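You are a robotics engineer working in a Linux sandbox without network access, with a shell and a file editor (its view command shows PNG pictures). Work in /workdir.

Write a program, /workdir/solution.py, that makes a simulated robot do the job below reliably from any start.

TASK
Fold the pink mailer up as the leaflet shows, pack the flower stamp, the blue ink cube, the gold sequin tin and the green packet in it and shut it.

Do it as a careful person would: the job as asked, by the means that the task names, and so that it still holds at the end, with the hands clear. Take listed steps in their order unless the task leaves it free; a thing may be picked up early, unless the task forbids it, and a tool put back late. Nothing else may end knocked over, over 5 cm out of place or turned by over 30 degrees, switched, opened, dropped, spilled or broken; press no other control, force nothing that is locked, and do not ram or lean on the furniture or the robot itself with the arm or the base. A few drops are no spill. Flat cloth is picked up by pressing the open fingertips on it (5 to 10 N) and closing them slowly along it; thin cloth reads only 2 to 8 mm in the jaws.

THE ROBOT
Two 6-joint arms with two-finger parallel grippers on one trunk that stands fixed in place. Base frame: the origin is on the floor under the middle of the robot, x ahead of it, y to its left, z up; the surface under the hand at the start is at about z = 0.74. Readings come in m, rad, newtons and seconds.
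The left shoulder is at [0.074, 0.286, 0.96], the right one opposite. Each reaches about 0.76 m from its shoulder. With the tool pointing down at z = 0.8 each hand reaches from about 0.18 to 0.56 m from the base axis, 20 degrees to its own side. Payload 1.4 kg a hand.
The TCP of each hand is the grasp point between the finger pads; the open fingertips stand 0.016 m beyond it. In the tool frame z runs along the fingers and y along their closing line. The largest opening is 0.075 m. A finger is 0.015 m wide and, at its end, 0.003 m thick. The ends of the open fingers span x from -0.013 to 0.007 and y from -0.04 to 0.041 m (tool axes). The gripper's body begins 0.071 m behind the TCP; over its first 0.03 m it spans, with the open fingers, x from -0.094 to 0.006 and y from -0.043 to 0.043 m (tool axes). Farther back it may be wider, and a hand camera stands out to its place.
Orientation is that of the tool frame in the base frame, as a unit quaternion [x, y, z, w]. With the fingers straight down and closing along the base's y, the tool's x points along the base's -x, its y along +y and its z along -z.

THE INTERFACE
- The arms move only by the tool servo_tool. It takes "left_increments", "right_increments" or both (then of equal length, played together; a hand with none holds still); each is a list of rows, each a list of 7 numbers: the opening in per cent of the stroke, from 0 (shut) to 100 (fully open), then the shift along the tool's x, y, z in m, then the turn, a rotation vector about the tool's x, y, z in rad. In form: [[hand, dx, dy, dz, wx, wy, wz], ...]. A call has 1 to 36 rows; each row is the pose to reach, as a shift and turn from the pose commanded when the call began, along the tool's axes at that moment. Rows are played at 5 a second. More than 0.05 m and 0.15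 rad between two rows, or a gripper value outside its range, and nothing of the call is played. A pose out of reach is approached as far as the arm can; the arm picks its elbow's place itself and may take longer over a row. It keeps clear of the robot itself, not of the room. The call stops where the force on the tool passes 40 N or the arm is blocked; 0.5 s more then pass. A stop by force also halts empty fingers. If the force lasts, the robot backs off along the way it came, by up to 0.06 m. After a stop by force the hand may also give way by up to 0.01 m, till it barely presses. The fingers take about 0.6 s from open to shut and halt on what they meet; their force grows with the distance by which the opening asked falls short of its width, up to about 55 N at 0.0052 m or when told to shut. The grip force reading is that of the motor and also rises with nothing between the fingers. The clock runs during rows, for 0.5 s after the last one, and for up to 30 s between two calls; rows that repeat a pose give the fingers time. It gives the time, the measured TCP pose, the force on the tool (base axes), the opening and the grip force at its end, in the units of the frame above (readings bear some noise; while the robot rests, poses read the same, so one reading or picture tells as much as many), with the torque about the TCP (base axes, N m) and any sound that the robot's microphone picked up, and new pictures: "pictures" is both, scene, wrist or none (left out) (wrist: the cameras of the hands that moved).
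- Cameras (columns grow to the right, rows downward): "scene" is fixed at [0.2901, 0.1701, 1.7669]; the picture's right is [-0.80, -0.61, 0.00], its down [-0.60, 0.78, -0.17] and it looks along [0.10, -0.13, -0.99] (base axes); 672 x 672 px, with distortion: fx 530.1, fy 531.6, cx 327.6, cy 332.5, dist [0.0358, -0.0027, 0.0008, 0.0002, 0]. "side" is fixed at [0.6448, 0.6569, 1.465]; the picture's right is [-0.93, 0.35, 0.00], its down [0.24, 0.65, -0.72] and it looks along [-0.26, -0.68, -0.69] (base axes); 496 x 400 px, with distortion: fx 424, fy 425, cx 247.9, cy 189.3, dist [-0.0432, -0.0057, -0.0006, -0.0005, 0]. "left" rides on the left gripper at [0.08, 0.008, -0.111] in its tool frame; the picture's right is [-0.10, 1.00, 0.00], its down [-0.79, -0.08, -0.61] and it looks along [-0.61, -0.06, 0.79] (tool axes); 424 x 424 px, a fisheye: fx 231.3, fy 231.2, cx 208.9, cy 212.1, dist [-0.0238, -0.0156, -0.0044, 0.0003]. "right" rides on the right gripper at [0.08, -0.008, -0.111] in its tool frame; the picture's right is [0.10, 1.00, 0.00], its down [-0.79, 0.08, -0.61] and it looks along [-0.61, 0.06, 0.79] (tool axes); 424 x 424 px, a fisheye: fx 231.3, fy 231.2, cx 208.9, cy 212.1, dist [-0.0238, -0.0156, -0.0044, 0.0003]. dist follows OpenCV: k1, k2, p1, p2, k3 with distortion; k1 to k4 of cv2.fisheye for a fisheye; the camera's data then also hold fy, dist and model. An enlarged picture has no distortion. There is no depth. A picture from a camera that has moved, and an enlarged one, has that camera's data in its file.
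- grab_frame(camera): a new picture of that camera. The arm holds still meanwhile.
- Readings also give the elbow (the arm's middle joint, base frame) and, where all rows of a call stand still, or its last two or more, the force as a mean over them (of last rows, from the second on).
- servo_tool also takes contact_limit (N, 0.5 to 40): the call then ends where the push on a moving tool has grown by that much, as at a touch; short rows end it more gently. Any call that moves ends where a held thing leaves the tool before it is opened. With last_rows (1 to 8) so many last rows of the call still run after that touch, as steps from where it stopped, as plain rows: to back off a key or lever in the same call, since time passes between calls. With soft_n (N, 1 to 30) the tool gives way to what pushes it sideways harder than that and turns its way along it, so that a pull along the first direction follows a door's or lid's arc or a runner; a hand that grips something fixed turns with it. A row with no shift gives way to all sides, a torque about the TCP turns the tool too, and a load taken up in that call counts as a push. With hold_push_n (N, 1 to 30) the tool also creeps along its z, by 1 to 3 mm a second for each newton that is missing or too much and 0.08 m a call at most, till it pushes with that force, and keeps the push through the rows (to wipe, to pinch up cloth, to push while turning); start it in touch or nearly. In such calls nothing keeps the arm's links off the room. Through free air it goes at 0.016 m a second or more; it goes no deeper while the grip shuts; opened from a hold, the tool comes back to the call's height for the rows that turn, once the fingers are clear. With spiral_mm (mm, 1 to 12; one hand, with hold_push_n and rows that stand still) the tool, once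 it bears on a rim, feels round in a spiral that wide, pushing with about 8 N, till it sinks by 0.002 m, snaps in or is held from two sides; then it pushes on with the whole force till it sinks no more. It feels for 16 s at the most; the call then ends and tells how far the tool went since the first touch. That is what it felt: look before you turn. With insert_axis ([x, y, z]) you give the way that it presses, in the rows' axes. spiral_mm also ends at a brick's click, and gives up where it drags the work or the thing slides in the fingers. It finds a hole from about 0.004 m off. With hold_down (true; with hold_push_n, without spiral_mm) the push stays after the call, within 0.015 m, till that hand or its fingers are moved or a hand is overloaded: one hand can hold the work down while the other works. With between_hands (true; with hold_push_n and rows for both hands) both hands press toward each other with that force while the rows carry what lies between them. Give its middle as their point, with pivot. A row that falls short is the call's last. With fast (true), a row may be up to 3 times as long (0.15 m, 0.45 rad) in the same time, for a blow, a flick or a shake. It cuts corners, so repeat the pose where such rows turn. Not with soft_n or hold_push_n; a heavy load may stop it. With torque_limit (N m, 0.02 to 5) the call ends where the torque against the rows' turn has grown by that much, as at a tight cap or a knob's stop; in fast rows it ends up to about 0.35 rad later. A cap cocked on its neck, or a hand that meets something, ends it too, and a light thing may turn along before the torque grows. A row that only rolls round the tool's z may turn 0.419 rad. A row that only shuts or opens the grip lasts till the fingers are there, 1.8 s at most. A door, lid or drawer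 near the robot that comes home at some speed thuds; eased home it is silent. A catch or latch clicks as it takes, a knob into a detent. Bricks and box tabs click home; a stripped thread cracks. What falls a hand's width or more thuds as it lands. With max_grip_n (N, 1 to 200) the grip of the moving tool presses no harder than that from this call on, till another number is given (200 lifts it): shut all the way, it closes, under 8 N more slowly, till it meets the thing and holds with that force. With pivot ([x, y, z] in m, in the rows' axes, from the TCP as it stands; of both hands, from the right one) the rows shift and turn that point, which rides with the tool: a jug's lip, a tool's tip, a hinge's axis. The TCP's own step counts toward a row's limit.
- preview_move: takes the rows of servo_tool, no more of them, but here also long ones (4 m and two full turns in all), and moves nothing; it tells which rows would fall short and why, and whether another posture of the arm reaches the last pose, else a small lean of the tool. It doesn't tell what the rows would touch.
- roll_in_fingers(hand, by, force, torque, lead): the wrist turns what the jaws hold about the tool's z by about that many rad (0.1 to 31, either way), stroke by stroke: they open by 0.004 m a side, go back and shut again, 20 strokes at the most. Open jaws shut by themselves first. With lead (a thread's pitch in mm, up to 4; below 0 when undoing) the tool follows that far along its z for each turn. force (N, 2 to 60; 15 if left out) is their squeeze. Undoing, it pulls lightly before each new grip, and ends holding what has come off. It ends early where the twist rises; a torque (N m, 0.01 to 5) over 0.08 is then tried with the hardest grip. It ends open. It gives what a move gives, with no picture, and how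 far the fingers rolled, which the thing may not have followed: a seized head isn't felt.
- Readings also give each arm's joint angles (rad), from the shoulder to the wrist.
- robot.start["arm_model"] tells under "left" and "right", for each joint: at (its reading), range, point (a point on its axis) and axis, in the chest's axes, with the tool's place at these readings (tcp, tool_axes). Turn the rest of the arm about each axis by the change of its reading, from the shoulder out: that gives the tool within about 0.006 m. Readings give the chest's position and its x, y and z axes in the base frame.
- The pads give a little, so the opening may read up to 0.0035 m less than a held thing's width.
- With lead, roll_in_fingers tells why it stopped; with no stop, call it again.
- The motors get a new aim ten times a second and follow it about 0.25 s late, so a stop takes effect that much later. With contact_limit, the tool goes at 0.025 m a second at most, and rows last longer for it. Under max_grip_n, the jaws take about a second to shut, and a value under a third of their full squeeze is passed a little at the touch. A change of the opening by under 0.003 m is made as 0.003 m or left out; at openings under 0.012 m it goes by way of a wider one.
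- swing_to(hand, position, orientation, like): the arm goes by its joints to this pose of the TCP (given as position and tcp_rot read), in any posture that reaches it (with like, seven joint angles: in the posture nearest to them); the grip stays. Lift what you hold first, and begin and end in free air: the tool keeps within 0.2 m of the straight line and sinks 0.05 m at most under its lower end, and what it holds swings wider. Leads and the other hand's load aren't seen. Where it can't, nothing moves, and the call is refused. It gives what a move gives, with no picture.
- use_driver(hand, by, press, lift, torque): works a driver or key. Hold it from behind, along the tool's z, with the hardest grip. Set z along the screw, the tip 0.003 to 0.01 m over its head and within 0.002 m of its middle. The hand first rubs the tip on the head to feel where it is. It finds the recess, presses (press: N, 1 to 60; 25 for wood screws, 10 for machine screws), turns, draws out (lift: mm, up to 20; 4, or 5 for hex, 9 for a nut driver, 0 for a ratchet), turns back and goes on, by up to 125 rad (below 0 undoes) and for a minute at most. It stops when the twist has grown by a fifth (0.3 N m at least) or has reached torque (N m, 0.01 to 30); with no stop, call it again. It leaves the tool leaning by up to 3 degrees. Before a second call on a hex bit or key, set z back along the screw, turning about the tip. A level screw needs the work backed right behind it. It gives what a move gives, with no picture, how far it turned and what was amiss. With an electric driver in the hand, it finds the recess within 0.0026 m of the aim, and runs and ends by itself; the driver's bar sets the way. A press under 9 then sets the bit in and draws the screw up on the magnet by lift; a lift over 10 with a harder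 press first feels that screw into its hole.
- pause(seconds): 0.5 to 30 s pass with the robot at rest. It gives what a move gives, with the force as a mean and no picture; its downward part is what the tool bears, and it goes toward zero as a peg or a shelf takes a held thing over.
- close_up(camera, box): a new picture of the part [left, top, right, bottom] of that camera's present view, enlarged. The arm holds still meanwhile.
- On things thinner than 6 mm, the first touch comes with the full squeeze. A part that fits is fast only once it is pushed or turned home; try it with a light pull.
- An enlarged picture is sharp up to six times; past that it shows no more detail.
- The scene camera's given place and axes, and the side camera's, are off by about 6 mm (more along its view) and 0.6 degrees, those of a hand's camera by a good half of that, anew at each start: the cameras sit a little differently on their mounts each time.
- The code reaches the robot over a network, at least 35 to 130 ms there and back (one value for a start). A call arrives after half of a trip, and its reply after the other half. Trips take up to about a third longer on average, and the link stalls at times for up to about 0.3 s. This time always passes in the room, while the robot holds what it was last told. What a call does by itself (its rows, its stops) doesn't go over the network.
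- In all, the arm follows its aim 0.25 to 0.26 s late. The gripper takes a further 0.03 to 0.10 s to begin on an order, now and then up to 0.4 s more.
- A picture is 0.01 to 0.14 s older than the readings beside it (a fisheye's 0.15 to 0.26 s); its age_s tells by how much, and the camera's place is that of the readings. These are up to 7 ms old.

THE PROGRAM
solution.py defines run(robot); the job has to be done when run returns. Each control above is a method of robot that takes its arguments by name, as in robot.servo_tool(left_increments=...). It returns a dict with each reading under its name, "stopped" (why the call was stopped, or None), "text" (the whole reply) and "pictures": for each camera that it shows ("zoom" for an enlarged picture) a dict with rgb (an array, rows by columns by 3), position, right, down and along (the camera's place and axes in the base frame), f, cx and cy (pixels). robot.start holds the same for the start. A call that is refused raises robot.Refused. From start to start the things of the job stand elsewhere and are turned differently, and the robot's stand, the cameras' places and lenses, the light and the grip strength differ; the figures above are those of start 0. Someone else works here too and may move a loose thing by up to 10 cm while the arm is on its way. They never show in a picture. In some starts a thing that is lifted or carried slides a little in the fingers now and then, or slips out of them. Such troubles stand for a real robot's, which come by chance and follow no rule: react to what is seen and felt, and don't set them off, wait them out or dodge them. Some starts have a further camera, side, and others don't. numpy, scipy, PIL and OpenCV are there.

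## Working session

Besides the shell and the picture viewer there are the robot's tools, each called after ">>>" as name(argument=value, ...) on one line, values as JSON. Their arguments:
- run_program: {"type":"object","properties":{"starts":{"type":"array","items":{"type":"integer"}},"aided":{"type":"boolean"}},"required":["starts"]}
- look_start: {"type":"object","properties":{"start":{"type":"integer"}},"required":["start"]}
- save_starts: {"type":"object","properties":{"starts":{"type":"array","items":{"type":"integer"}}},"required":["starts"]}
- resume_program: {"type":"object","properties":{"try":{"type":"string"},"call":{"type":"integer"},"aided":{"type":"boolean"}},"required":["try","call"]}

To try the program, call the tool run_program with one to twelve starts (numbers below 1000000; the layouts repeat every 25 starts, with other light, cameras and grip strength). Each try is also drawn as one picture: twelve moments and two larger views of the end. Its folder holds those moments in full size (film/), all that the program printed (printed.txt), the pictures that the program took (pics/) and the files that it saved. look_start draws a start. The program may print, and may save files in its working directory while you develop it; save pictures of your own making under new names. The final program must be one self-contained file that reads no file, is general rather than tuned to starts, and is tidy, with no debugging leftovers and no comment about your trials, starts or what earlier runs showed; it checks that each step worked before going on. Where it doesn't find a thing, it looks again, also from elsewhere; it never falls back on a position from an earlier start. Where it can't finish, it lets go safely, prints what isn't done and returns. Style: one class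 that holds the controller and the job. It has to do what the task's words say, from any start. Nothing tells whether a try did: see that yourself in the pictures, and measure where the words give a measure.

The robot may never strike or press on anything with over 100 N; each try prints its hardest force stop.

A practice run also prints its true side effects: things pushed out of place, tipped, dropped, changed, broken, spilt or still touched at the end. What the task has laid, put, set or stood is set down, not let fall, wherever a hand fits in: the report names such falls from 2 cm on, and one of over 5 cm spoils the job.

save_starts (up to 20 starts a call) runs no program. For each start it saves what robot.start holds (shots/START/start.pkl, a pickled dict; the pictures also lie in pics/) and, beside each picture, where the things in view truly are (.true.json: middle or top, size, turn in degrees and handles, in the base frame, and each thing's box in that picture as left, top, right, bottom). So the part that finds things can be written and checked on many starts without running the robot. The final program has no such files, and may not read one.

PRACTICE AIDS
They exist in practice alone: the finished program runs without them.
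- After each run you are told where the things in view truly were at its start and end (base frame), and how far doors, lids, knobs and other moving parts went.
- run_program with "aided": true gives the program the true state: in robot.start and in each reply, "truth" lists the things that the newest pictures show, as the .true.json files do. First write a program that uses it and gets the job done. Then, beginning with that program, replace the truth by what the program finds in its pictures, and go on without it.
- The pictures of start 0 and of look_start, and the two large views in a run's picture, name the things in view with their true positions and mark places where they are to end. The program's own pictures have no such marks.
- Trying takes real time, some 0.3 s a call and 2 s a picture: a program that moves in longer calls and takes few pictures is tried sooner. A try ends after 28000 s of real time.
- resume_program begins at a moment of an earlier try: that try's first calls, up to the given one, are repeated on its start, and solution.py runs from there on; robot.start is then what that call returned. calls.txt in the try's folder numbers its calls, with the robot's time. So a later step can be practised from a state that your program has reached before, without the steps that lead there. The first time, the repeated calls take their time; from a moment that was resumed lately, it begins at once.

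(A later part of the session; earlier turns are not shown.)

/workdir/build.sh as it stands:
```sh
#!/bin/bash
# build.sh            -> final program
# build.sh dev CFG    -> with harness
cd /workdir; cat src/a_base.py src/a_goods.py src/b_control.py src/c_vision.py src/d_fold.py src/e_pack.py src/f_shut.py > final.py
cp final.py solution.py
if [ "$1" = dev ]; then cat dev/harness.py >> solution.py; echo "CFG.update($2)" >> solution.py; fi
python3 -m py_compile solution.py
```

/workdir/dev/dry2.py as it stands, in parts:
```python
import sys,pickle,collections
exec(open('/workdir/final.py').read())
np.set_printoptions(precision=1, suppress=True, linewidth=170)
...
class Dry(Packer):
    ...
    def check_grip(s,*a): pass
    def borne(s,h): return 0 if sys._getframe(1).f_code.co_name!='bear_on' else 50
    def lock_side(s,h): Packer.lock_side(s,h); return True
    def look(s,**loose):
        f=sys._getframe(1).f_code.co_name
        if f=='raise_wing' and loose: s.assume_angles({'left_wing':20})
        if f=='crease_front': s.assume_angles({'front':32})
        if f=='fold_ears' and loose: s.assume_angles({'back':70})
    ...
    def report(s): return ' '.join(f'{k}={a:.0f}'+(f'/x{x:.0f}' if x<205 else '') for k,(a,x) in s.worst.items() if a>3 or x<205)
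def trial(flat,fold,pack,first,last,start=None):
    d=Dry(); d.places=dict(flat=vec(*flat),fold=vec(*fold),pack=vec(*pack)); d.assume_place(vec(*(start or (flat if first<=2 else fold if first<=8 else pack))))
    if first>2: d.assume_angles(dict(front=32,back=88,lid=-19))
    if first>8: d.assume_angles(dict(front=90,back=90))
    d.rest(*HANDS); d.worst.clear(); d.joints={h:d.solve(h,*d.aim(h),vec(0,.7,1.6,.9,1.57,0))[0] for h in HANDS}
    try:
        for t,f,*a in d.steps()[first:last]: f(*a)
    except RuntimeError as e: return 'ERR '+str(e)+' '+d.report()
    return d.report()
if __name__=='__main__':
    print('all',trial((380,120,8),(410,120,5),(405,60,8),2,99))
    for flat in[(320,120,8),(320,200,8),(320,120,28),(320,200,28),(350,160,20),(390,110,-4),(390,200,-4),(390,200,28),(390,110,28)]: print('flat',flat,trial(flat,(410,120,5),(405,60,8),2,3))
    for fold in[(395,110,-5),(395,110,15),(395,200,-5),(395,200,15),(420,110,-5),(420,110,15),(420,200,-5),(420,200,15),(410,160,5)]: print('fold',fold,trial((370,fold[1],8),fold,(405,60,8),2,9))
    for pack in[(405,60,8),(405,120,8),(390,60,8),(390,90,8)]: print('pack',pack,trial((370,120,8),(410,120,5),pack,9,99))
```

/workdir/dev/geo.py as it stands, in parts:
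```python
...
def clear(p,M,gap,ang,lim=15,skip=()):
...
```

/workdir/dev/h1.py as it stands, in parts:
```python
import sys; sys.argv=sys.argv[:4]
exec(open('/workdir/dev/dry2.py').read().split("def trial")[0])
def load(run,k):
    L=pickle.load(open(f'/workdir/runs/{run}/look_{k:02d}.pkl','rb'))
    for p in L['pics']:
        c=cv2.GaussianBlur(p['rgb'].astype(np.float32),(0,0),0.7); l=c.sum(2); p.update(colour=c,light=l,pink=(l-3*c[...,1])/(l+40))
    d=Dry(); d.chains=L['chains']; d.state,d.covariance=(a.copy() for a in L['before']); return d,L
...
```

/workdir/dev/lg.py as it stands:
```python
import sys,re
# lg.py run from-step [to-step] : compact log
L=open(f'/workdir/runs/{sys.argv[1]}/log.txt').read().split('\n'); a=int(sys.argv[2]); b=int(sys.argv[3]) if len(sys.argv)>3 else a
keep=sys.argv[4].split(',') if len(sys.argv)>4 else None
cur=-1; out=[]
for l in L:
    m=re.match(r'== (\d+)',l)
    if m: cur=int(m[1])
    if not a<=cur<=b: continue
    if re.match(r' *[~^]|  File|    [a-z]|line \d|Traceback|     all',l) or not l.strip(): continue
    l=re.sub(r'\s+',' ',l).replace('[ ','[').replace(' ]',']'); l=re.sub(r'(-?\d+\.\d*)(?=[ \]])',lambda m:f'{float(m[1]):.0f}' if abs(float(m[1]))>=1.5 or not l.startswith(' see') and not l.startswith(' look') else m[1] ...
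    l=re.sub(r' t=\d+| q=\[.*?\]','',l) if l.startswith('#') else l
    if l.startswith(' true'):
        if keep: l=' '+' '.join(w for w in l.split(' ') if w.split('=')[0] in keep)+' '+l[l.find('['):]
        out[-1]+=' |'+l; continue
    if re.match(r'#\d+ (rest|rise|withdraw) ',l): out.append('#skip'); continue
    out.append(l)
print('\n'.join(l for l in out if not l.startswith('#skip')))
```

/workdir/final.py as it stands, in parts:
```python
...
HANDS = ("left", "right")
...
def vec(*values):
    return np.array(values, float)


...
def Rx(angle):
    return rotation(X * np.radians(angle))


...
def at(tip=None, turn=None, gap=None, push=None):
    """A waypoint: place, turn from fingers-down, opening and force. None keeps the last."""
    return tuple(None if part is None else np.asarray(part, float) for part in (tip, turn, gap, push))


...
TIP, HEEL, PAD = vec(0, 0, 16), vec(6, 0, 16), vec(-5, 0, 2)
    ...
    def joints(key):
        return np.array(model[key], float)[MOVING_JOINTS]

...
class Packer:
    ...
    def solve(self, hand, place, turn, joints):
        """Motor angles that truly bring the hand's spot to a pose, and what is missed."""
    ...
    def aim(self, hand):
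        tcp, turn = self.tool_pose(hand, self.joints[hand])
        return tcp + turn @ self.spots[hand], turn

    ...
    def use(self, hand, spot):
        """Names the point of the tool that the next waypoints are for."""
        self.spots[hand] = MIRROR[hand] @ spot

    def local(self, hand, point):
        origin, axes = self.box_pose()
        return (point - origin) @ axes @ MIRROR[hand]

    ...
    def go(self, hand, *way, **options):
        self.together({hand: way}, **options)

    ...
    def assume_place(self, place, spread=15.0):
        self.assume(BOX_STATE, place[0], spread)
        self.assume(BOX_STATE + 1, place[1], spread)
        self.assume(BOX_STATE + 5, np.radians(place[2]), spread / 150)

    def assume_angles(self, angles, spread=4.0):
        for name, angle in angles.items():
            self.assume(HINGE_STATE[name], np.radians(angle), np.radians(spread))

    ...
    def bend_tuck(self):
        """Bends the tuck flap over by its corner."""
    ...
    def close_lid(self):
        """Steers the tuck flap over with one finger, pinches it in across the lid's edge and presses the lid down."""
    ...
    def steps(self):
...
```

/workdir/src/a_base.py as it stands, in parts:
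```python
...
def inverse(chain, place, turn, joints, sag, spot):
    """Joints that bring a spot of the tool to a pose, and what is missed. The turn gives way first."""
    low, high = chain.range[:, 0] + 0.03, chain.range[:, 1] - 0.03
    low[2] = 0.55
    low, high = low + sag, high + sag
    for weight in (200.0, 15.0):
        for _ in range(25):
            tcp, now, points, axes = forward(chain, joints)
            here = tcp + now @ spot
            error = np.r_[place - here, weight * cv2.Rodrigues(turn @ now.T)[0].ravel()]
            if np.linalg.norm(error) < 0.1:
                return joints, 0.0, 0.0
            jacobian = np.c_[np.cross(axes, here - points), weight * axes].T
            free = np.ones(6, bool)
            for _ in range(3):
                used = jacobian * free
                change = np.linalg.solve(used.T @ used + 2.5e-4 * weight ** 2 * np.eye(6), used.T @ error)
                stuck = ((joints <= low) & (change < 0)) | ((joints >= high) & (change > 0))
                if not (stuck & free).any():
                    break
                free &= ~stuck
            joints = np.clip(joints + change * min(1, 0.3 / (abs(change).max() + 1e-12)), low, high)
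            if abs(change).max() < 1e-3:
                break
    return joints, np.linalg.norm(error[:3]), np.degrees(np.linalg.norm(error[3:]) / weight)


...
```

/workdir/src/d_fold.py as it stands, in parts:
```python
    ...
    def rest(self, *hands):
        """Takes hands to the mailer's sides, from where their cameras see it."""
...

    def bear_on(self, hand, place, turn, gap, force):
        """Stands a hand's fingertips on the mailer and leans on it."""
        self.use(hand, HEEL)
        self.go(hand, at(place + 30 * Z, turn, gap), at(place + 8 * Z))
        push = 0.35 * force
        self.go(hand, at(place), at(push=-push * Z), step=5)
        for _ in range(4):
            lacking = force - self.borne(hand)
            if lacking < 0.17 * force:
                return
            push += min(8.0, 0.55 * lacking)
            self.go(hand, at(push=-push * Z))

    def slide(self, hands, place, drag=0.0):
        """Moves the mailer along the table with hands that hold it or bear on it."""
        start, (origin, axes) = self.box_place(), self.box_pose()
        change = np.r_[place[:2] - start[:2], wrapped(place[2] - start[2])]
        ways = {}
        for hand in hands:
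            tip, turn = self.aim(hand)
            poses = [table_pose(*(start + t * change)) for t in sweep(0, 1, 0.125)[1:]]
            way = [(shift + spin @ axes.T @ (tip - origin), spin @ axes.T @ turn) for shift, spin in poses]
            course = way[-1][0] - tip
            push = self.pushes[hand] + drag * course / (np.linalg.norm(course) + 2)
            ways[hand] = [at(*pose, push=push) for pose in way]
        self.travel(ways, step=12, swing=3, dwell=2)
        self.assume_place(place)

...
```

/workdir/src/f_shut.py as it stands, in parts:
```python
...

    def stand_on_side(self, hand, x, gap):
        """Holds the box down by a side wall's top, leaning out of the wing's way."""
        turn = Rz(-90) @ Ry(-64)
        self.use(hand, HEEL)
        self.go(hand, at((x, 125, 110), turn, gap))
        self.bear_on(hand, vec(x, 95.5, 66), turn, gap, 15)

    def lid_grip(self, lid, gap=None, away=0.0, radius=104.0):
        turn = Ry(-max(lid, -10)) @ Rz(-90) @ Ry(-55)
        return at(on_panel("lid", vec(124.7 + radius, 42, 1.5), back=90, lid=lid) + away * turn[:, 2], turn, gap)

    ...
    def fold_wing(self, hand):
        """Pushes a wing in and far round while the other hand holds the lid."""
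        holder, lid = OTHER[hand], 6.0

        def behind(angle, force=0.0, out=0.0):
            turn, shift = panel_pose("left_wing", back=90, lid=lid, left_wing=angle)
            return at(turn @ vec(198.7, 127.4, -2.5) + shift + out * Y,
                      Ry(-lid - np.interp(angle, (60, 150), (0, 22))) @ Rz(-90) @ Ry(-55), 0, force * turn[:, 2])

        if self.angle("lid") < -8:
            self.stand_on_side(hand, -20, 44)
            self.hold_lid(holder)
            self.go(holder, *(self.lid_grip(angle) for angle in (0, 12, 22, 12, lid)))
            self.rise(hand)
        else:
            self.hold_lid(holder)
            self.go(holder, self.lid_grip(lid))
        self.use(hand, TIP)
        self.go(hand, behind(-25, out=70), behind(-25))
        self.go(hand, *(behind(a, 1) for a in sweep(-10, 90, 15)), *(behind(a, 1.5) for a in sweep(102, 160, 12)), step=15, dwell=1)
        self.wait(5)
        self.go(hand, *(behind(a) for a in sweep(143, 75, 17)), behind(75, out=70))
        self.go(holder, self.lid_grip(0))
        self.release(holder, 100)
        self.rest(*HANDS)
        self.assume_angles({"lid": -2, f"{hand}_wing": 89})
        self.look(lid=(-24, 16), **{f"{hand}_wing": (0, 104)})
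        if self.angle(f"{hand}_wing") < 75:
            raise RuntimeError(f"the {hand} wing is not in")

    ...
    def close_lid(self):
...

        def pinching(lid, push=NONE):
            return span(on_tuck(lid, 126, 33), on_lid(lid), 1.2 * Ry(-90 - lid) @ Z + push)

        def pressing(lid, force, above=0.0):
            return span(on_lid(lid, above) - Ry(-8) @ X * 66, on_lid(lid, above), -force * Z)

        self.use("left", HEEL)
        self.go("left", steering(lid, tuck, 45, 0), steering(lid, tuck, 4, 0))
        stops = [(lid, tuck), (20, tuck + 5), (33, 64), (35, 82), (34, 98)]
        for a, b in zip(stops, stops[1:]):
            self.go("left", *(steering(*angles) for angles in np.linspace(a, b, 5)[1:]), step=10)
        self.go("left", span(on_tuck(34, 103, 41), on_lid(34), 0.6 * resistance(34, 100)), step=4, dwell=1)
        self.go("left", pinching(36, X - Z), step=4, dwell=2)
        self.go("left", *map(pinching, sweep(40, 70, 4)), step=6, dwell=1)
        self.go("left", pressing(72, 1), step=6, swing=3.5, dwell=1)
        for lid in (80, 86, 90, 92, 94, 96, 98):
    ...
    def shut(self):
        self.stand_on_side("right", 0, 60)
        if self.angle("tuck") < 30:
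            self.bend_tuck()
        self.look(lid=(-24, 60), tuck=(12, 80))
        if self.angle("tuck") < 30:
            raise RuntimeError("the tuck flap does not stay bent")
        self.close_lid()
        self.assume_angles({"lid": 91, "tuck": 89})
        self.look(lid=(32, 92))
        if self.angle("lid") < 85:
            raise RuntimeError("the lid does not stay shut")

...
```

View /workdir/v/a.png

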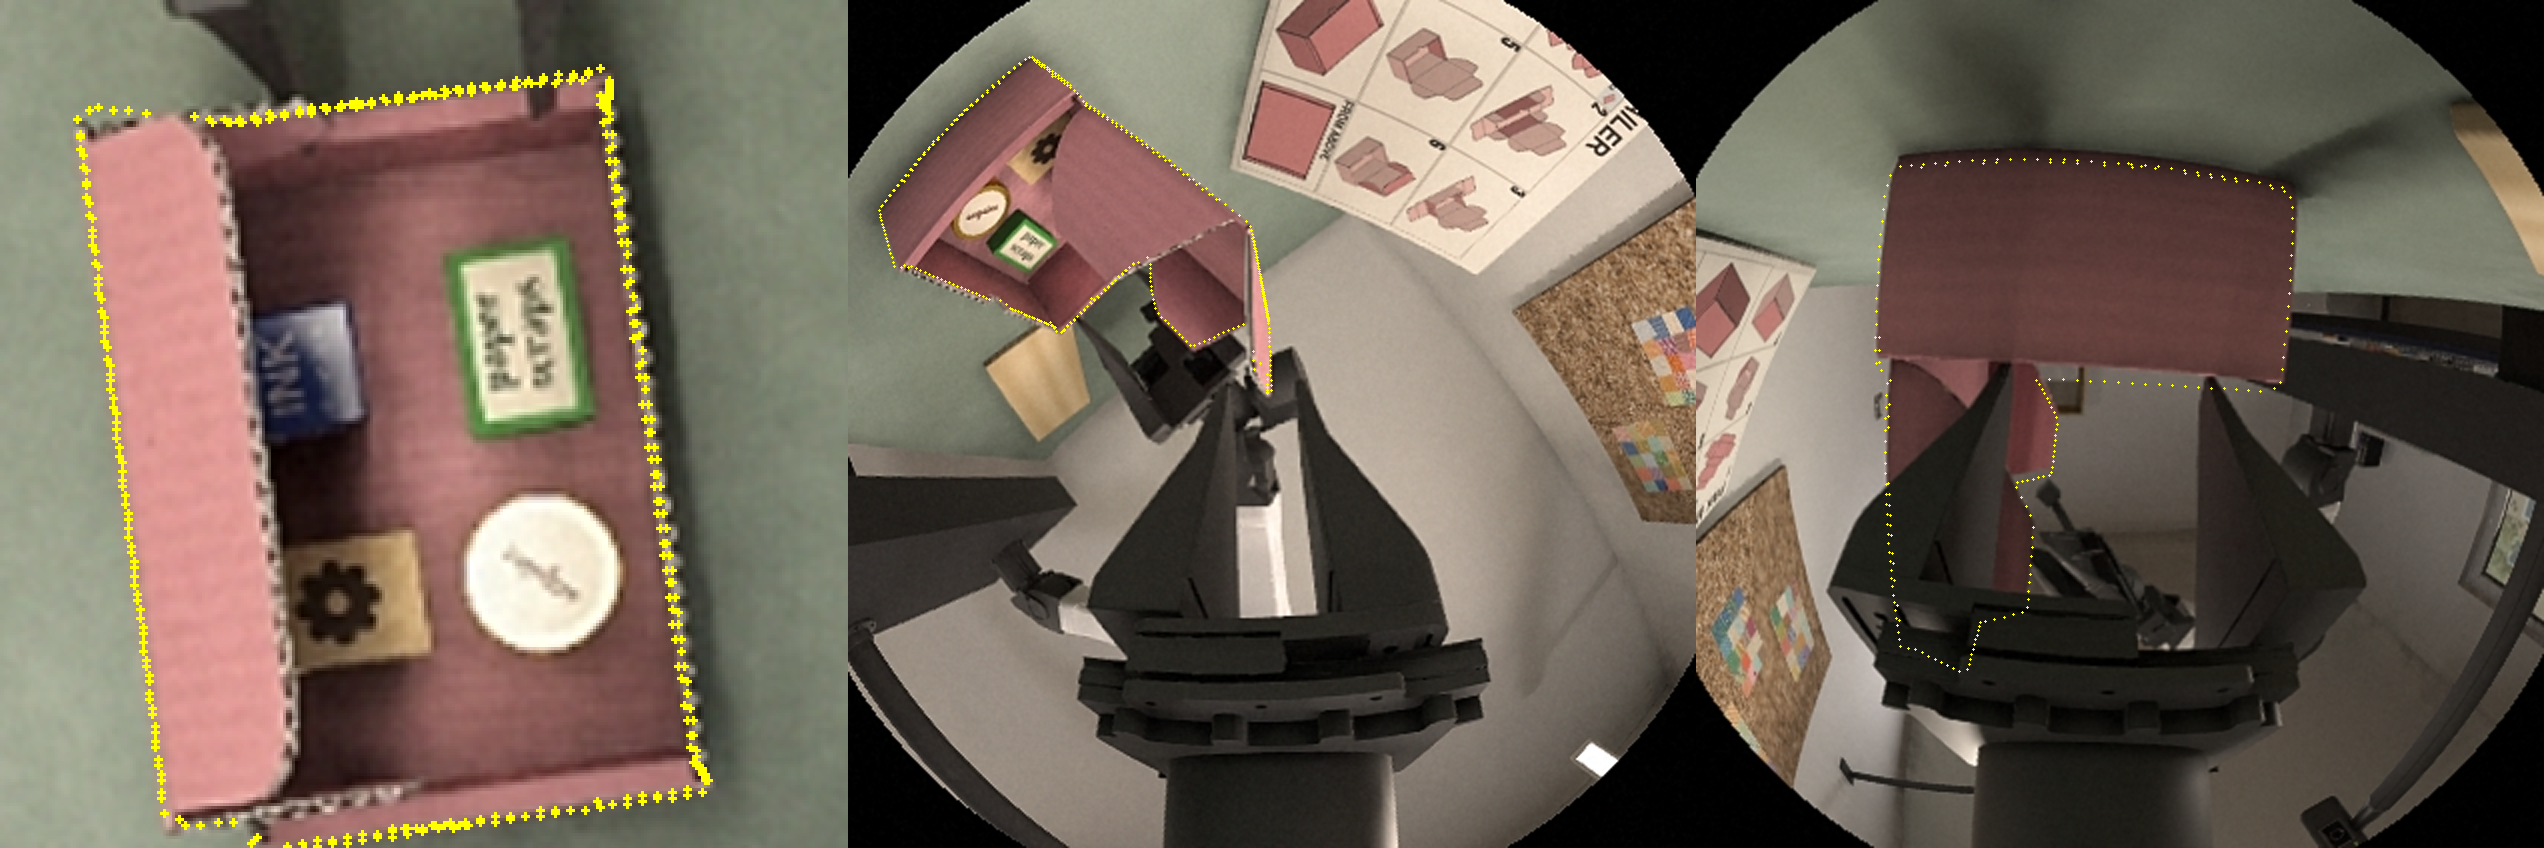

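```bash
cd /workdir && python3 - <<'EOF'
import re
p='src/d_fold.py'; s=open(p).read()
old=s[s.index("    def bear_on("):s.index("    def slide(")]
new='''    def bear_on(self, hand, place, turn, gap, force):
        """Stands a hand's fingertips on the mailer and leans on it."""
        self.use(hand, HEEL)
        self.go(hand, at(place + 30 * Z, turn, gap), at(place + 8 * Z))
        self.lean(hand, place, force)

    def lean(self, hand, place, force, way=-Z):
        push = 0.35 * force
        self.go(hand, at(place), at(push=push * way), step=5)
        for _ in range(4):
            lacking = force - self.borne(hand)
            if lacking < 0.17 * force:
                return
            push += min(8.0, 0.55 * lacking)
            self.go(hand, at(push=push * way))

'''
open(p,'w').write(s.replace(old,new))
p='src/f_shut.py'; s=open(p).read()
old=s[s.index("    def stand_on_side("):s.index("    def lid_grip(")]
new='''    def stand_on_side(self, hand):
        """Holds the box down clear of its wing: one fingertip on a side wall's top, the other against its outside."""
        turn, gap = Rx(-70), 16.0
        seat = vec(0, 90, 66) + turn @ Y * gap / 2
        self.use(hand, TIP)
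        self.go(hand, at(seat + vec(0, 40, 35), turn, gap), at(seat + vec(0, 16, 8)))
        self.go(hand, at(seat + 8 * Z), step=5)
        self.lean(hand, seat, 17, -Z - 0.15 * Y)

'''
s=s.replace(old,new).replace('self.stand_on_side(hand, -20, 44)','self.stand_on_side(hand)').replace('''self.stand_on_side("right", 0, 60)
''','''self.stand_on_side("right")
        self.look()
''')
open(p,'w').write(s)
EOF
./build.sh; cat > dev/h2.py <<'EOF'
exec(open('/workdir/dev/dry2.py').read().split("def trial")[0])
print(np.degrees(Dry().chains['right'].range))
for place in [(405,60,8),(420,75,8),(390,60,0),(405,90,16),(425,95,8)]:
  for h in HANDS:
    d=Dry(); d.assume_place(vec(*place)); d.rest(*HANDS); d.joints={k:d.solve(k,*d.aim(k),vec(0,.7,1.6,.9,1.57,0))[0] for k in HANDS}
    d.stand_on_side(h); print(place,h,np.degrees(d.joints[h]).round(),d.report())
EOF
python3 dev/h2.py; ./build.sh dev "resume=('095_start21',16),retry=False,trace=[16]"
```

```text
[[-148.  173.]
 [ -88.  118.]
 [   2.  175.]
 [ -88.   88.]
 [   2.  178.]
 [-118.  118.]]
(405, 60, 8) left [ -4.  45. 116.   9.  20.  10.] 
(405, 60, 8) right [14. 55. 92. 16. 20. 17.] 
(420, 75, 8) left [ -7.  47. 109.  19.  20.   4.] 
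(420, 75, 8) right [15. 58. 87. 15. 21. 20.] 
(390, 60, 0) left [ -4.  51. 102.  36.  20. -11.] 
(390, 60, 0) right [ 14.  47. 115. -18.  24.  37.] 
(405, 90, 16) left [-10.  40. 128.  -5.  20.  17.] 
(405, 90, 16) right [18. 66. 69. 39. 20.  5.] 
(425, 95, 8) left [-10.  50. 104.  30.  20.  -5.] 
(425, 95, 8) right [17. 59. 85. 10. 22. 26.] 
```

>>> resume_program(try="095_start21", call=376, aided=true)

```text
start 21: the program ran to its end; ended at 635 s after 18 calls; force stops 0; side effects: swap box right roll is still touched; picture: runs/098_start21/film.png
truly, at the start (base frame, m): pink mailer middle [0.281, 0.224, 0.741], turned -58.0 degrees; flower stamp middle [0.259, -0.343, 0.757], turned -11.0 degrees; pink mailer inside top [0.284, 0.226, 0.743], turned -58.0 degrees; blue ink cube middle [0.28, -0.273, 0.757], turned -25.0 degrees; gold sequin tin middle [0.302, -0.202, 0.757], turned -17.0 degrees; green packet middle [0.323, -0.132, 0.757], turned -13.0 degrees; pink mailer right front ear middle [0.269, 0.071, 0.741], turned to -0.0 degrees (shut 90.0, open 0.0); pink mailer right outer wall middle [0.351, 0.114, 0.741], turned to 0.0 degrees (shut 90.0, open 0.0); pink mailer right wall top middle [0.37, 0.085, 0.741], turned to 0.0 degrees (shut 90.0, open 0.0); swap goods board middle [0.291, -0.238, 0.744], turned -17.0 degrees; pink mailer right inner wall middle [0.388, 0.056, 0.741], turned to 0.0 degrees (shut 90.0, open 0.0); pink mailer front wall middle [0.203, 0.174, 0.741], turned to 0.0 degrees (shut 90.0, open 0.0); pink mailer right back ear middle [0.424, 0.17, 0.741], turned to 0.0 degrees (shut 90.0, open 0.0); pink mailer back wall middle [0.36, 0.274, 0.741], turned to -0.0 degrees (shut 90.0, open 0.0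); pink mailer left front ear middle [0.138, 0.278, 0.741], turned to -0.0 degrees (shut 90.0, open 0.0); pink mailer left outer wall middle [0.211, 0.334, 0.741], turned to 0.0 degrees (shut 90.0, open 0.0)
truly, at the end (base frame, m): pink mailer middle [0.419, 0.077, 0.741], turned -82.0 degrees; flower stamp middle [0.448, 0.117, 0.751], turned 8.0 degrees; pink mailer inside top [0.423, 0.078, 0.743], turned -82.0 degrees; blue ink cube middle [0.461, 0.05, 0.751], turned -80.0 degrees; gold sequin tin middle [0.39, 0.108, 0.751], turned -34.0 degrees; green packet middle [0.396, 0.039, 0.751], turned -81.0 degrees; pink mailer right wall top middle [0.432, -0.016, 0.804], turned to 91.2 degrees (shut 90.0, open 0.0); pink mailer right outer wall middle [0.433, -0.02, 0.773], turned to 90.4 degrees (shut 90.0, open 0.0); pink mailer right inner wall middle [0.431, -0.013, 0.773], turned to 88.2 degrees (shut 90.0, open 0.0); pink mailer right lid wing middle [0.474, -0.003, 0.867], turned to 88.9 degrees (shut 90.0, open 0.0); pink mailer left lid wing middle [0.449, 0.169, 0.867], turned to 90.3 degrees (shut 90.0, open 0.0); pink mailer front wall middle [0.358, 0.069, 0.773], turned to 90.2 degrees (shut 90.0, open 0.0); pink mailer back wall middle [0.48, 0.086, 0.773], turned to 89.3 degrees (shut 90.0, open 0.0); pink mailer tuck flap middle [0.47, 0.085, 0.945], turned to 44.7 degrees (shut 90.0, open 0.0); pink mailer lid middle [0.485, 0.087, 0.864], turned to -3.3 degrees (shut 90.0, open 0.0); pink mailer left wall top middle [0.405, 0.172, 0.804], turned to 93.6 degrees (shut 90.0, open 0.0)
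truly, parts that move: pink mailer right front ear turns from 90 (shut) to 0 (open) degrees: -0 at the start, -0 to -0 on the way, -0 at the end; pink mailer right outer wall turns from 90 (shut) to 0 (open) degrees: 0 at the start, 0 to 90.4 on the way, 90.4 at the end; pink mailer right wall top turns from 90 (shut) to 0 (open) degrees: 0 at the start, 0 to 91.2 on the way, 91.2 at the end; pink mailer right inner wall turns from 90 (shut) to 0 (open) degrees: 0 at the start, 0 to 88.2 on the way, 88.2 at the end; pink mailer front wall turns from 90 (shut) to 0 (open) degrees: 0 at the start, 0 to 90.2 on the way, 90.2 at the end; pink mailer right back ear turns from 90 (shut) to 0 (open) degrees: 0 at the start, 0 to 0 on the way, 0 at the end; pink mailer back wall turns from 90 (shut) to 0 (open) degrees: -0 at the start, -0 to 90.4 on the way, 89.3 at the end; pink mailer left front ear turns from 90 (shut) to 0 (open) degrees: -0 at the start, -0 to -0 on the way, -0 at the end
== 16 shutting the lid @376 t=608.2 real=0
  look23 #385 share=0.83 box=[409.3  75.    8.1] d=[-9.7 -2.   0.1] tilt=0.0 RT=76/91 RW=101/89
  look24 #394 share=0.90 box=[409.1  74.2   7.9] d=[-9.9 -2.8 -0.1] tilt=0.0 lid=-5/-3 tuck=44/45 RT=76/91 RW=97/89
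Trouble with shutting the lid: a place is out of the left hand's reach.
```

```bash
cd /workdir && python3 dev/lg.py 098_start21 16 16 lid,tuck,RW,LW,RT,back
```

```text
== 16 shutting the lid @376 t=608 real=0
#377 stand_on_side r tip=[-0 -110 68] err=[-0 -1 1] rot=0 F=[-1 -1 2] gap=16 | back=90 LW=90 RT=91 RW=89 [420 74 8 0]
#378 stand_on_side r tip=[-1 -93 66] err=[-1 -0 -0] rot=0 F=[-1 -1 -0] gap=16 | back=90 LW=90 RT=91 RW=89 [419 77 8 0]
#379 lean r tip=[-0 -93 55] err=[-0 -0 -3] rot=0 F=[3 -1 5] gap=16 | back=90 LW=90 RT=91 RW=89 [419 77 8 0]
#380 lean r tip=[-1 -93 52] err=[-1 -1 -6] rot=1 F=[3 0 12] gap=17 | back=90 LW=90 RT=91 RW=89 [419 77 8 0]
#381 lean r tip=[-2 -93 51] err=[-2 -1 -7] rot=1 F=[4 -0 14] gap=17 | back=90 LW=90 RT=91 RW=89 [419 77 8 0]
#382 lean r tip=[-2 -92 50] err=[-2 0 -8] rot=1 F=[5 -2 17] gap=18 | back=90 LW=90 RT=91 RW=89 [419 77 8 0]
 look23 #385 share=0.83 box=[409 75 8] d=[-10 -2 0.1] tilt=0.0 RT=76/91 RW=101/89
#386 bend_tuck l tip=[61 52 216] err=[-2 -0 1] rot=0 F=[-2 -0 -1] gap=50 | back=90 LW=90 RT=91 RW=89 [419 77 8 0]
#387 pinch l tip=[62 53 216] err=[-1 1 0] rot=0 F=[0 -0 1] gap=2 | back=90 LW=90 RT=91 RW=89 [419 77 8 0]
#388 bend_tuck l tip=[48 50 189] err=[-1 -2 5] rot=1 F=[-1 2 2] gap=2 | back=88 lid=-7 tuck=93 LW=90 RT=91 RW=89 [419 77 8 0]
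#389 bend_tuck l tip=[57 51 209] err=[1 -1 1] rot=1 F=[-2 1 0] gap=2 | back=89 lid=-6 tuck=45 LW=90 RT=91 RW=89 [419 77 8 0]
#390 bend_tuck l tip=[56 51 208] err=[-0 -1 -0] rot=0 F=[0 -0 -0] gap=20 | back=89 lid=-3 tuck=45 LW=90 RT=91 RW=89 [419 77 8 0]
#391 bend_tuck l tip=[30 107 242] err=[-0 0 -1] rot=0 F=[-1 -1 -1] gap=20 | back=89 lid=-3 tuck=45 LW=90 RT=91 RW=89 [419 77 8 0]
 look24 #394 share=0.90 box=[409 74 8] d=[-10 -3 -0.1] tilt=0.0 lid=-5/-3 tuck=44/45 RT=76/91 RW=97/89
#394 close_lid l tip=[33 112 238] err=[-0 0 -1] rot=0 F=[-1 -1 -1] gap=20 | back=89 lid=-3 tuck=45 LW=90 RT=91 RW=89 [419 77 8 0]
RuntimeError: a place is out of the left hand's reach
```

```bash
cd /workdir && cat > dev/h3.py <<'EOF'
exec(open('/workdir/dev/dry2.py').read().split("def trial")[0])
S=pickle.load(open('/workdir/runs/095_start21/state_16.pkl','rb'))
class D2(Dry):
    def commands(s,hand,rows):
        q=s.joints[hand]; w=(0,0)
        for tip,turn,gap,push in rows:
            q,short,askew=s.solve(hand,tip,turn,q); 
            if askew>=w[1]: w=(short,askew,np.degrees(q).round(),s.local(hand,tip).round(),(tip-190*turn[:,2]).round())
        if s.verbose and hand=='left': print('  ',np.round(w[:2],1),*w[2:])
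        return Dry.commands(s,hand,rows)
    verbose=False
def one(place,v=False):
    d=D2(); d.chains=S['chains']; d.state=S['state'].copy(); d.assume_place(vec(*place)); d.rest(*HANDS); d.joints={k:d.solve(k,*d.aim(k),vec(0,.7,1.6,.9,1.57,0))[0] for k in HANDS}
    d.worst.clear(); d.verbose=v; d.bend_tuck(); d.close_lid(); print(place,d.report())
one((409,74,8),True)
for x in (380,395,410,425):
    for y in (40,60,90): one((x,y,8))
for h in (-8,0,16,24): one((405,60,h))
EOF
python3 dev/h3.py
```

```text
   [0. 0.] [  7.  25.  85.  53.  39. -68.] [ 60.  52. 216.] [ 441.  282. 1073.]
   [0. 0.] [  7.  25.  85.  53.  39. -68.] [ 60.  52. 216.] [ 441.  282. 1073.]
   [0.  2.6] [ 16.  26. 158. -86.  61. -91.] [ 49.  52. 184.] [314. 264. 932.]
   [0. 0.] [ 11.   3. 127.   0.  50. -72.] [ 56.  52. 208.] [ 367.  272. 1042.]
   [0. 0.] [ 11.   3. 127.   0.  50. -72.] [ 56.  52. 208.] [ 367.  272. 1042.]
   [0. 0.] [  2.  -8. 128.  16.  43. -80.] [ 30. 107. 243.] [ 334.  323. 1077.]
   [0.1 4.8] [ 17.  50.  32.  78.  57. -60.] [120.  -5. 245.] [ 513.  194. 1141.]
   [0. 0.] [ 21.  36.  69.  67.  53. -56.] [ 17.  -5. 185.] [ 443.  184. 1077.]
   [0. 0.] [ 22.  33.  82.  58.  52. -54.] [-10.  -5. 151.] [ 422.  181. 1042.]
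   [0. 0.] [ 24.  26.  94.  45.  57. -53.] [-12.  -5. 140.] [ 397.  177. 1035.]
   [0. 0.] [ 26.  21. 102.  35.  61. -53.] [ -8.  -5. 137.] [ 382.  175. 1032.]
   [0. 0.] [ 26.  21. 102.  35.  61. -52.] [-10.  -5. 134.] [ 380.  175. 1030.]
   [0. 0.] [ 27.  19. 107.  29.  64. -53.] [ -5.  -5. 131.] [ 373.  174. 1026.]
   [0. 0.] [ 41.  15. 146. -31.  91. -57.] [-31.  -5.  83.] [264. 159. 942.]
   [0. 0.] [ 32.  16. 124.  12.  67. -48.] [-51.  -5.  87.] [322. 167. 981.]
   [0. 0.] [ 32.  17. 125.   9.  68. -48.] [-54.  -5.  75.] [319. 166. 970.]
   [0. 0.] [ 32.  18. 126.   7.  68. -48.] [-56.  -5.  67.] [318. 166. 961.]
   [0. 0.] [ 32.  19. 127.   6.  68. -48.] [-56.  -5.  61.] [318. 166. 955.]
   [0. 0.] [ 32.  20. 127.   5.  68. -48.] [-56.  -5.  58.] [318. 166. 952.]
   [0. 0.] [ 32.  20. 127.   4.  68. -48.] [-56.  -5.  55.] [318. 166. 949.]
   [0. 0.] [ 32.  21. 128.   4.  68. -48.] [-55.  -5.  52.] [318. 166. 946.]
   [0. 0.] [ 32.  21. 128.   3.  68. -48.] [-55.  -5.  49.] [318. 166. 943.]
   [0. 0.] [ 31.  11. 116.  26.  67. -49.] [-46.  -5. 142.] [ 328.  168. 1036.]
   [0. 0.] [ -5.  17. 107.  57.  59. -91.] [  0. 200. 130.] [ 373.  367. 1035.]
(409, 74, 8) commands:l=5
(380, 40, 8) commands:l=4
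(380, 60, 8) commands:l=4
(380, 90, 8) commands:l=4
(395, 40, 8) commands:l=4
(395, 60, 8) commands:l=3
(395, 90, 8) commands:l=4
(410, 40, 8) commands:l=6
(410, 60, 8) commands:l=6
(410, 90, 8) commands:l=4
(425, 40, 8) commands:l=9
(425, 60, 8) commands:l=8
(425, 90, 8) commands:l=7
(405, 60, -8) commands:l=12
(405, 60, 0) commands:l=8
(405, 60, 16) commands:l=4
(405, 60, 24) commands:l=4
```

```bash
cd /workdir && cat > dev/h4.py <<'EOF'
exec(open('/workdir/dev/h3.py').read().split("one((409")[0])
L=pickle.load(open('/workdir/runs/098_start21/look_24.pkl','rb'))
class D3(Dry):
    def commands(s,hand,rows):
        q=s.joints[hand]
        for tip,turn,gap,push in rows:
            q,short,askew=s.solve(hand,tip,turn,q); print(round(short,1),round(askew,1),np.degrees(q).round(),s.local(hand,tip))
        raise SystemExit
d=D3(); d.chains=L['chains']; d.state=L['after'].copy(); d.joints['left']=L['pics'][1]['joints']; d.gaps['left']=20
d.close_lid()
EOF
python3 dev/h4.py
```

```text
0.0 0.0 [  5.  -3. 119.  22.  48. -77.] [ 44.5  95.1 239.5]
0.0 0.0 [  8.   4. 109.  30.  51. -74.] [ 56.2  78.5 240.5]
0.0 0.0 [ 11.  11.  98.  38.  53. -71.] [ 67.9  61.8 241.5]
0.0 0.0 [ 13.  18.  86.  47.  55. -68.] [ 79.7  45.1 242.6]
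0.0 0.0 [ 15.  28.  71.  57.  56. -66.] [ 91.4  28.4 243.6]
0.0 0.0 [ 16.  39.  50.  70.  57. -64.] [103.1  11.7 244.6]
75.4 10.8 [ 15.  53.  32.  86.  48. -78.] [114.9  -5.  245.6]
0.0 0.0 [ 18.  50.  34.  81.  58. -61.] [ 99.3  -5.  232.3]
0.0 0.0 [ 19.  42.  51.  71.  58. -60.] [ 83.7  -5.  219. ]
```

```bash
cd /workdir && python3 dev/dry2.py > /tmp/before.txt; python3 - <<'EOF'
p='src/a_base.py'; s=open(p).read()
old="""                change = np.linalg.solve(used.T @ used + 2.5e-4 * weight ** 2 * np.eye(6), used.T @ error)
"""
new="""                change = np.linalg.solve(used.T @ used + damping * np.eye(6), used.T @ error)
"""
assert old in s
s=s.replace(old,new).replace("""            free = np.ones(6, bool)
""","""            free, damping = np.ones(6, bool), 2.5e-4 * weight ** 2 + error @ error
""")
open(p,'w').write(s)
EOF
./build.sh; python3 dev/h4.py | tail -4; python3 dev/dry2.py > /tmp/after.txt; diff /tmp/before.txt /tmp/after.txt; cat /tmp/after.txt | cut -c1-220
```

```text
0.0 0.0 [ 16.  39.  50.  70.  57. -64.] [103.1  11.7 244.6]
0.1 3.9 [ 17.  50.  32.  79.  57. -60.] [114.9  -5.  245.6]
0.0 0.0 [ 18.  50.  34.  81.  58. -61.] [ 99.3  -5.  232.3]
0.0 0.0 [ 19.  42.  51.  71.  58. -60.] [ 83.7  -5.  219. ]Traceback (most recent call last):
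  File "/workdir/dev/dry2.py", line 37, in <module>
    print('all',trial((380,120,8),(410,120,5),(405,60,8),2,99))
                ~~~~~^^^^^^^^^^^^^^^^^^^^^^^^^^^^^^^^^^^^^^^^^
  File "/workdir/dev/dry2.py", line 33, in trial
    for t,f,*a in d.steps()[first:last]: f(*a)
                                         ~^^^^
  File "<string>", line 1511, in pack
  File "<string>", line 1369, in find
  File "<string>", line 1349, in goods_view
  File "<string>", line 687, in picture
KeyError: 'pictures'
Traceback (most recent call last):
  File "/workdir/dev/dry2.py", line 37, in <module>
    print('all',trial((380,120,8),(410,120,5),(405,60,8),2,99))
                ~~~~~^^^^^^^^^^^^^^^^^^^^^^^^^^^^^^^^^^^^^^^^^
  File "/workdir/dev/dry2.py", line 33, in trial
    for t,f,*a in d.steps()[first:last]: f(*a)
                                         ~^^^^
  File "<string>", line 1511, in pack
  File "<string>", line 1369, in find
  File "<string>", line 1349, in goods_view
  File "<string>", line 687, in picture
KeyError: 'pictures'
```

```bash
cd /workdir && python3 - <<'EOF'
s=open('dev/dry2.py').read()
s=s[:s.index("def trial")]+'''def trial(flat,fold,pack,first,last,start=None):
    d=Dry(); d.places=dict(flat=vec(*flat),fold=vec(*fold),pack=vec(*pack)); d.assume_place(vec(*(start or (flat if first<=3 else fold if first<=9 else pack))))
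    if first>3: d.assume_angles(dict(front=32,back=88,lid=-19))
    if first>9: d.assume_angles(dict(front=90,back=90))
    d.rest(*HANDS); d.worst.clear(); d.joints={h:d.solve(h,*d.aim(h),vec(0,.7,1.6,.9,1.57,0))[0] for h in HANDS}
    try:
        for t,f,*a in d.steps()[first:last]:
            if not t.startswith('packing'): f(*a)
    except RuntimeError as e: return 'ERR '+str(e)+' '+d.report()
    return d.report()
if __name__=='__main__':
    print('all',trial((380,120,8),(410,120,5),(405,60,8),3,99))
    for flat in[(320,120,8),(320,200,8),(320,120,28),(320,200,28),(390,110,-4),(390,200,-4),(390,200,28)]: print('flat',flat,trial(flat,(410,120,5),(405,60,8),3,4))
    for fold in[(395,110,-5),(395,110,15),(395,200,-5),(395,200,15),(420,110,-5),(420,110,15),(420,200,-5),(420,200,15),(435,120,7)]: print('fold',fold,trial((370,fold[1],8),fold,(405,60,8),3,10))
    for pack in[(405,60,8),(405,120,8),(390,60,8),(390,90,8),(425,60,0)]: print('pack',pack,trial((370,120,8),(410,120,5),pack,10,99))
'''
s=s.replace("    def commands(s,hand,rows):\n        f=sys._getframe(1)\n        while f.f_code.co_name in('go','together','travel','<dictcomp>','pinch','bear_on')","    def commands(s,hand,rows):\n        f=sys._getframe(1)\n        while f.f_code.co_name in('go','together','travel','<dictcomp>','pinch','bear_on','lean')").replace("co_name!='bear_on'","co_name!='lean'")
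open('dev/dry2.py','w').write(s)
EOF
(python3 dev/dry2.py > /tmp/after.txt &  sed 's/ + error @ error//' final.py > /tmp/final_old.py; sed 's#/workdir/final.py#/tmp/final_old.py#' dev/dry2.py > /tmp/dry_old.py; python3 /tmp/dry_old.py > /tmp/before.txt; wait); diff /tmp/before.txt /tmp/after.txt; cat /tmp/after.txt | cut -c1-220
```

```text
6,7c6,7
< flat (390, 110, -4) take_flat_wing:l=6 raise_back:l=99
< flat (390, 200, -4) take_flat_wing:l=13 crease_front:l=6 raise_back:l=30
---
> flat (390, 110, -4) take_flat_wing:l=6 raise_back:l=4
> flat (390, 200, -4) take_flat_wing:l=13 crease_front:l=6 raise_back:l=16
11c11
< fold (395, 200, -5) slide:l=22 fold_back:l=99 withdraw:l=7 fold_front:l=4 fold_ear:l=8
---
> fold (395, 200, -5) slide:l=12 fold_back:l=22 withdraw:l=7 fold_front:l=4 fold_ear:l=8
13c13
< fold (420, 110, -5) slide:l=16 fold_back:l=18 withdraw:l=6
---
> fold (420, 110, -5) slide:l=9 fold_back:l=10 withdraw:l=6
15c15
< fold (420, 200, -5) slide:l=33 fold_back:l=36 withdraw:l=6 fold_ear:l=27
---
> fold (420, 200, -5) slide:l=16 fold_back:l=22 withdraw:l=6 fold_ear:l=8
22c22
< pack (425, 60, 0) hold_lid:l=17 bend_tuck:l=3 close_lid:l=9
---
> pack (425, 60, 0) hold_lid:l=10 bend_tuck:l=3 close_lid:l=9
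all fold_front:l=0/x205 bend_tuck:l=4
flat (320, 120, 8) 
flat (320, 200, 8) 
flat (320, 120, 28) crease_front:l=0/x147
flat (320, 200, 28) crease_front:l=0/x147
flat (390, 110, -4) take_flat_wing:l=6 raise_back:l=4
flat (390, 200, -4) take_flat_wing:l=13 crease_front:l=6 raise_back:l=16
flat (390, 200, 28) ERR the right hand does not reach the mailer 
fold (395, 110, -5) slide:l=5 fold_back:l=10 withdraw:l=6
fold (395, 110, 15) fold_back:l=0/x205 fold_front:l=0/x170
fold (395, 200, -5) slide:l=12 fold_back:l=22 withdraw:l=7 fold_front:l=4 fold_ear:l=8
fold (395, 200, 15) fold_back:l=7/x205 fold_front:l=0/x170
fold (420, 110, -5) slide:l=9 fold_back:l=10 withdraw:l=6
fold (420, 110, 15) fold_front:l=0/x195 fold_ear:r=5
fold (420, 200, -5) slide:l=16 fold_back:l=22 withdraw:l=6 fold_ear:l=8
fold (420, 200, 15) rise:r=3 fold_back:l=6 fold_front:l=0/x195 fold_ear:r=8 right_back:r=7
fold (435, 120, 7) 
pack (405, 60, 8) bend_tuck:l=4
pack (405, 120, 8) hold_lid:l=7 bend_tuck:l=4
pack (390, 60, 8) bend_tuck:l=5
pack (390, 90, 8) hold_lid:l=3 bend_tuck:l=5
pack (425, 60, 0) hold_lid:l=10 bend_tuck:l=3 close_lid:l=9
```

```bash
cd /workdir && sed -i 's/steering(lid, tuck, 45, 0)/steering(lid, tuck, 32, 0)/' src/f_shut.py && ./build.sh dev "resume=('095_start21',16),retry=False,trace=[16]"
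```

```text
(no output)
```

>>> resume_program(try="095_start21", call=376, aided=true)

```text
start 21: the program ran to its end; ended at 680 s after 42 calls; force stops 0; side effects: none; picture: runs/099_start21/film.png
truly, at the start (base frame, m): pink mailer middle [0.281, 0.224, 0.741], turned -58.0 degrees; flower stamp middle [0.259, -0.343, 0.757], turned -11.0 degrees; pink mailer inside top [0.284, 0.226, 0.743], turned -58.0 degrees; blue ink cube middle [0.28, -0.273, 0.757], turned -25.0 degrees; gold sequin tin middle [0.302, -0.202, 0.757], turned -17.0 degrees; green packet middle [0.323, -0.132, 0.757], turned -13.0 degrees; pink mailer right front ear middle [0.269, 0.071, 0.741], turned to -0.0 degrees (shut 90.0, open 0.0); pink mailer right outer wall middle [0.351, 0.114, 0.741], turned to 0.0 degrees (shut 90.0, open 0.0); pink mailer right wall top middle [0.37, 0.085, 0.741], turned to 0.0 degrees (shut 90.0, open 0.0); swap goods board middle [0.291, -0.238, 0.744], turned -17.0 degrees; pink mailer right inner wall middle [0.388, 0.056, 0.741], turned to 0.0 degrees (shut 90.0, open 0.0); pink mailer front wall middle [0.203, 0.174, 0.741], turned to 0.0 degrees (shut 90.0, open 0.0); pink mailer right back ear middle [0.424, 0.17, 0.741], turned to 0.0 degrees (shut 90.0, open 0.0); pink mailer back wall middle [0.36, 0.274, 0.741], turned to -0.0 degrees (shut 90.0, open 0.0); pink mailer left front ear middle [0.138, 0.278, 0.741], turned to -0.0 degrees (shut 90.0, open 0.0); pink mailer left outer wall middle [0.211, 0.334, 0.741], turned to 0.0 degrees (shut 90.0, open 0.0)
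truly, at the end (base frame, m): pink mailer left wall top middle [0.416, 0.173, 0.804], turned to 93.0 degrees (shut 90.0, open 0.0); pink mailer left outer wall middle [0.416, 0.177, 0.773], turned to 89.6 degrees (shut 90.0, open 0.0); pink mailer right wall top middle [0.441, -0.016, 0.804], turned to 90.4 degrees (shut 90.0, open 0.0); pink mailer left lid wing middle [0.418, 0.165, 0.779], turned to 90.2 degrees (shut 90.0, open 0.0); pink mailer left inner wall middle [0.417, 0.169, 0.773], turned to 86.3 degrees (shut 90.0, open 0.0); pink mailer right outer wall middle [0.441, -0.019, 0.773], turned to 89.6 degrees (shut 90.0, open 0.0); pink mailer right lid wing middle [0.441, -0.008, 0.779], turned to 89.1 degrees (shut 90.0, open 0.0); pink mailer right inner wall middle [0.44, -0.012, 0.773], turned to 88.9 degrees (shut 90.0, open 0.0); pink mailer lid middle [0.429, 0.079, 0.802], turned to 91.5 degrees (shut 90.0, open 0.0); swap goods board middle [0.291, -0.238, 0.744], turned -17.0 degrees; pink mailer tuck flap middle [0.37, 0.071, 0.772], turned to 88.1 degrees (shut 90.0, open 0.0); pink mailer front wall middle [0.367, 0.071, 0.773], turned to 89.5 degrees (shut 90.0, open 0.0); pink mailer back wall middle [0.489, 0.087, 0.773], turned to 90.7 degrees (shut 90.0, open 0.0); mailer leaflet middle [0.744, 0.111, 0.873], turned -100.0 degrees
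truly, parts that move: pink mailer right front ear turns from 90 (shut) to 0 (open) degrees: -0 at the start, -0 to -0 on the way, -0 at the end; pink mailer right outer wall turns from 90 (shut) to 0 (open) degrees: 0 at the start, 0 to 90.4 on the way, 89.6 at the end; pink mailer right wall top turns from 90 (shut) to 0 (open) degrees: 0 at the start, 0 to 91.2 on the way, 90.4 at the end; pink mailer right inner wall turns from 90 (shut) to 0 (open) degrees: 0 at the start, 0 to 88.9 on the way, 88.9 at the end; pink mailer front wall turns from 90 (shut) to 0 (open) degrees: 0 at the start, 0 to 90.2 on the way, 89.5 at the end; pink mailer right back ear turns from 90 (shut) to 0 (open) degrees: 0 at the start, 0 to 0 on the way, 0 at the end; pink mailer back wall turns from 90 (shut) to 0 (open) degrees: -0 at the start, -0 to 91.2 on the way, 90.7 at the end; pink mailer left front ear turns from 90 (shut) to 0 (open) degrees: -0 at the start, -0 to 89.5 on the way, 89.5 at the end
== 16 shutting the lid @376 t=608.2 real=0
  look23 #385 share=0.84 box=[409.5  74.8   8. ] d=[-9.5 -2.2 -0. ] tilt=0.0 LT=87/94 RT=76/91 RW=101/89
  look24 #394 share=0.88 box=[409.3  74.5   7.9] d=[-9.7 -2.5 -0.1] tilt=0.0 lid=-4/-3 tuck=55/44 LT=87/94 RT=76/91 RW=97/89
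  look25 #418 share=0.95 box=[418.4  76.1   7.3] d=[-9.6 -2.9  0.3] tilt=0.0 lid=88/92 LT=86/93 RT=74/90 RW=97/89
```

```bash
cd /workdir && python3 dev/lg.py 099_start21 16 16 lid,tuck,RW,LW,RT,back | tail -n +14
```

```text
#391 bend_tuck l tip=[30 107 242] err=[0 0 -1] rot=0 F=[-0 -0 -1] gap=20 | back=89 lid=-3 tuck=44 LW=90 RT=91 RW=89 [419 77 8 0]
 look24 #394 share=0.88 box=[409 74 8] d=[-10 -2 -0.1] tilt=0.0 lid=-4/-3 tuck=55/44 LT=87/94 RT=76/91 RW=97/89
#395 close_lid l tip=[78 -6 211] err=[1 -1 -1] rot=0 F=[3 -1 1] gap=75 | back=89 tuck=47 LW=90 RT=91 RW=89 [419 77 8 0]
#396 close_lid l tip=[15 -4 174] err=[1 1 -2] rot=1 F=[2 -1 3] gap=75 | back=91 lid=24 tuck=52 LW=90 RT=91 RW=89 [419 77 8 0]
#397 close_lid l tip=[-9 -4 150] err=[1 1 -0] rot=0 F=[2 1 1] gap=75 | back=91 lid=37 tuck=57 LW=90 RT=91 RW=89 [419 77 8 0]
#398 close_lid l tip=[-15 -4 139] err=[-3 2 -1] rot=1 F=[-0 -0 3] gap=69 | back=91 lid=41 tuck=72 LW=90 RT=91 RW=89 [419 77 8 0]
#399 close_lid l tip=[-13 -1 134] err=[-6 4 -2] rot=2 F=[-0 2 3] gap=62 | back=91 lid=41 tuck=87 LW=90 RT=91 RW=89 [419 77 8 0]
#400 close_lid l tip=[-17 -2 132] err=[-7 3 -2] rot=2 F=[-3 1 4] gap=50 | back=91 lid=41 tuck=94 LW=90 RT=91 RW=89 [419 77 8 0]
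 STOP 401 stopped in row 4 (left hand): the held thing left the tool; the commanded pose is now the measured one
#402 close_lid l tip=[-16 -1 127] err=[-11 4 -4] rot=3 F=[-4 2 7] gap=32 | back=90 lid=43 tuck=116 LW=90 RT=91 RW=89 [419 78 8 0]
#403 close_lid l tip=[-35 -0 75] err=[-4 5 -8] rot=2 F=[-2 0 2] gap=32 | back=90 lid=78 tuck=114 LW=90 RT=91 RW=89 [423 78 6 0]
#404 close_lid l tip=[-52 -2 85] err=[-0 3 -2] rot=0 F=[-1 0 0] gap=66 | back=90 lid=75 tuck=100 LW=90 RT=91 RW=89 [424 79 6 0]
#405 close_lid l tip=[-55 -3 74] err=[-0 2 -2] rot=1 F=[0 0 3] gap=66 | back=90 lid=82 tuck=97 LW=90 RT=91 RW=89 [424 79 6 0]
#406 close_lid l tip=[-55 -3 65] err=[0 2 -2] rot=0 F=[-0 -0 2] gap=66 | back=90 lid=87 tuck=92 LW=90 RT=91 RW=89 [424 79 6 0]
#407 close_lid l tip=[-56 -3 59] err=[0 2 -2] rot=0 F=[-1 -0 2] gap=66 | back=90 lid=91 tuck=88 LW=90 RT=91 RW=89 [424 79 6 0]
#408 close_lid l tip=[-56 -3 57] err=[0 2 -1] rot=0 F=[-3 2 8] gap=66 | back=91 lid=92 tuck=88 LW=90 RT=91 RW=89 [424 79 6 0]
#409 close_lid l tip=[-55 -2 56] err=[1 3 1] rot=1 F=[-8 8 19] gap=66 | back=91 lid=92 tuck=88 LW=90 RT=91 RW=89 [424 79 6 0]
#413 close_lid l tip=[-43 -4 140] err=[2 1 -2] rot=1 F=[-0 -0 -2] gap=66 | back=91 lid=92 tuck=88 LW=90 RT=90 RW=89 [428 79 7 0]
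 look25 #418 share=0.95 box=[418 76 7] d=[-10 -3 0.3] tilt=0.0 lid=88/92 LT=86/93 RT=74/90 RW=97/89
```

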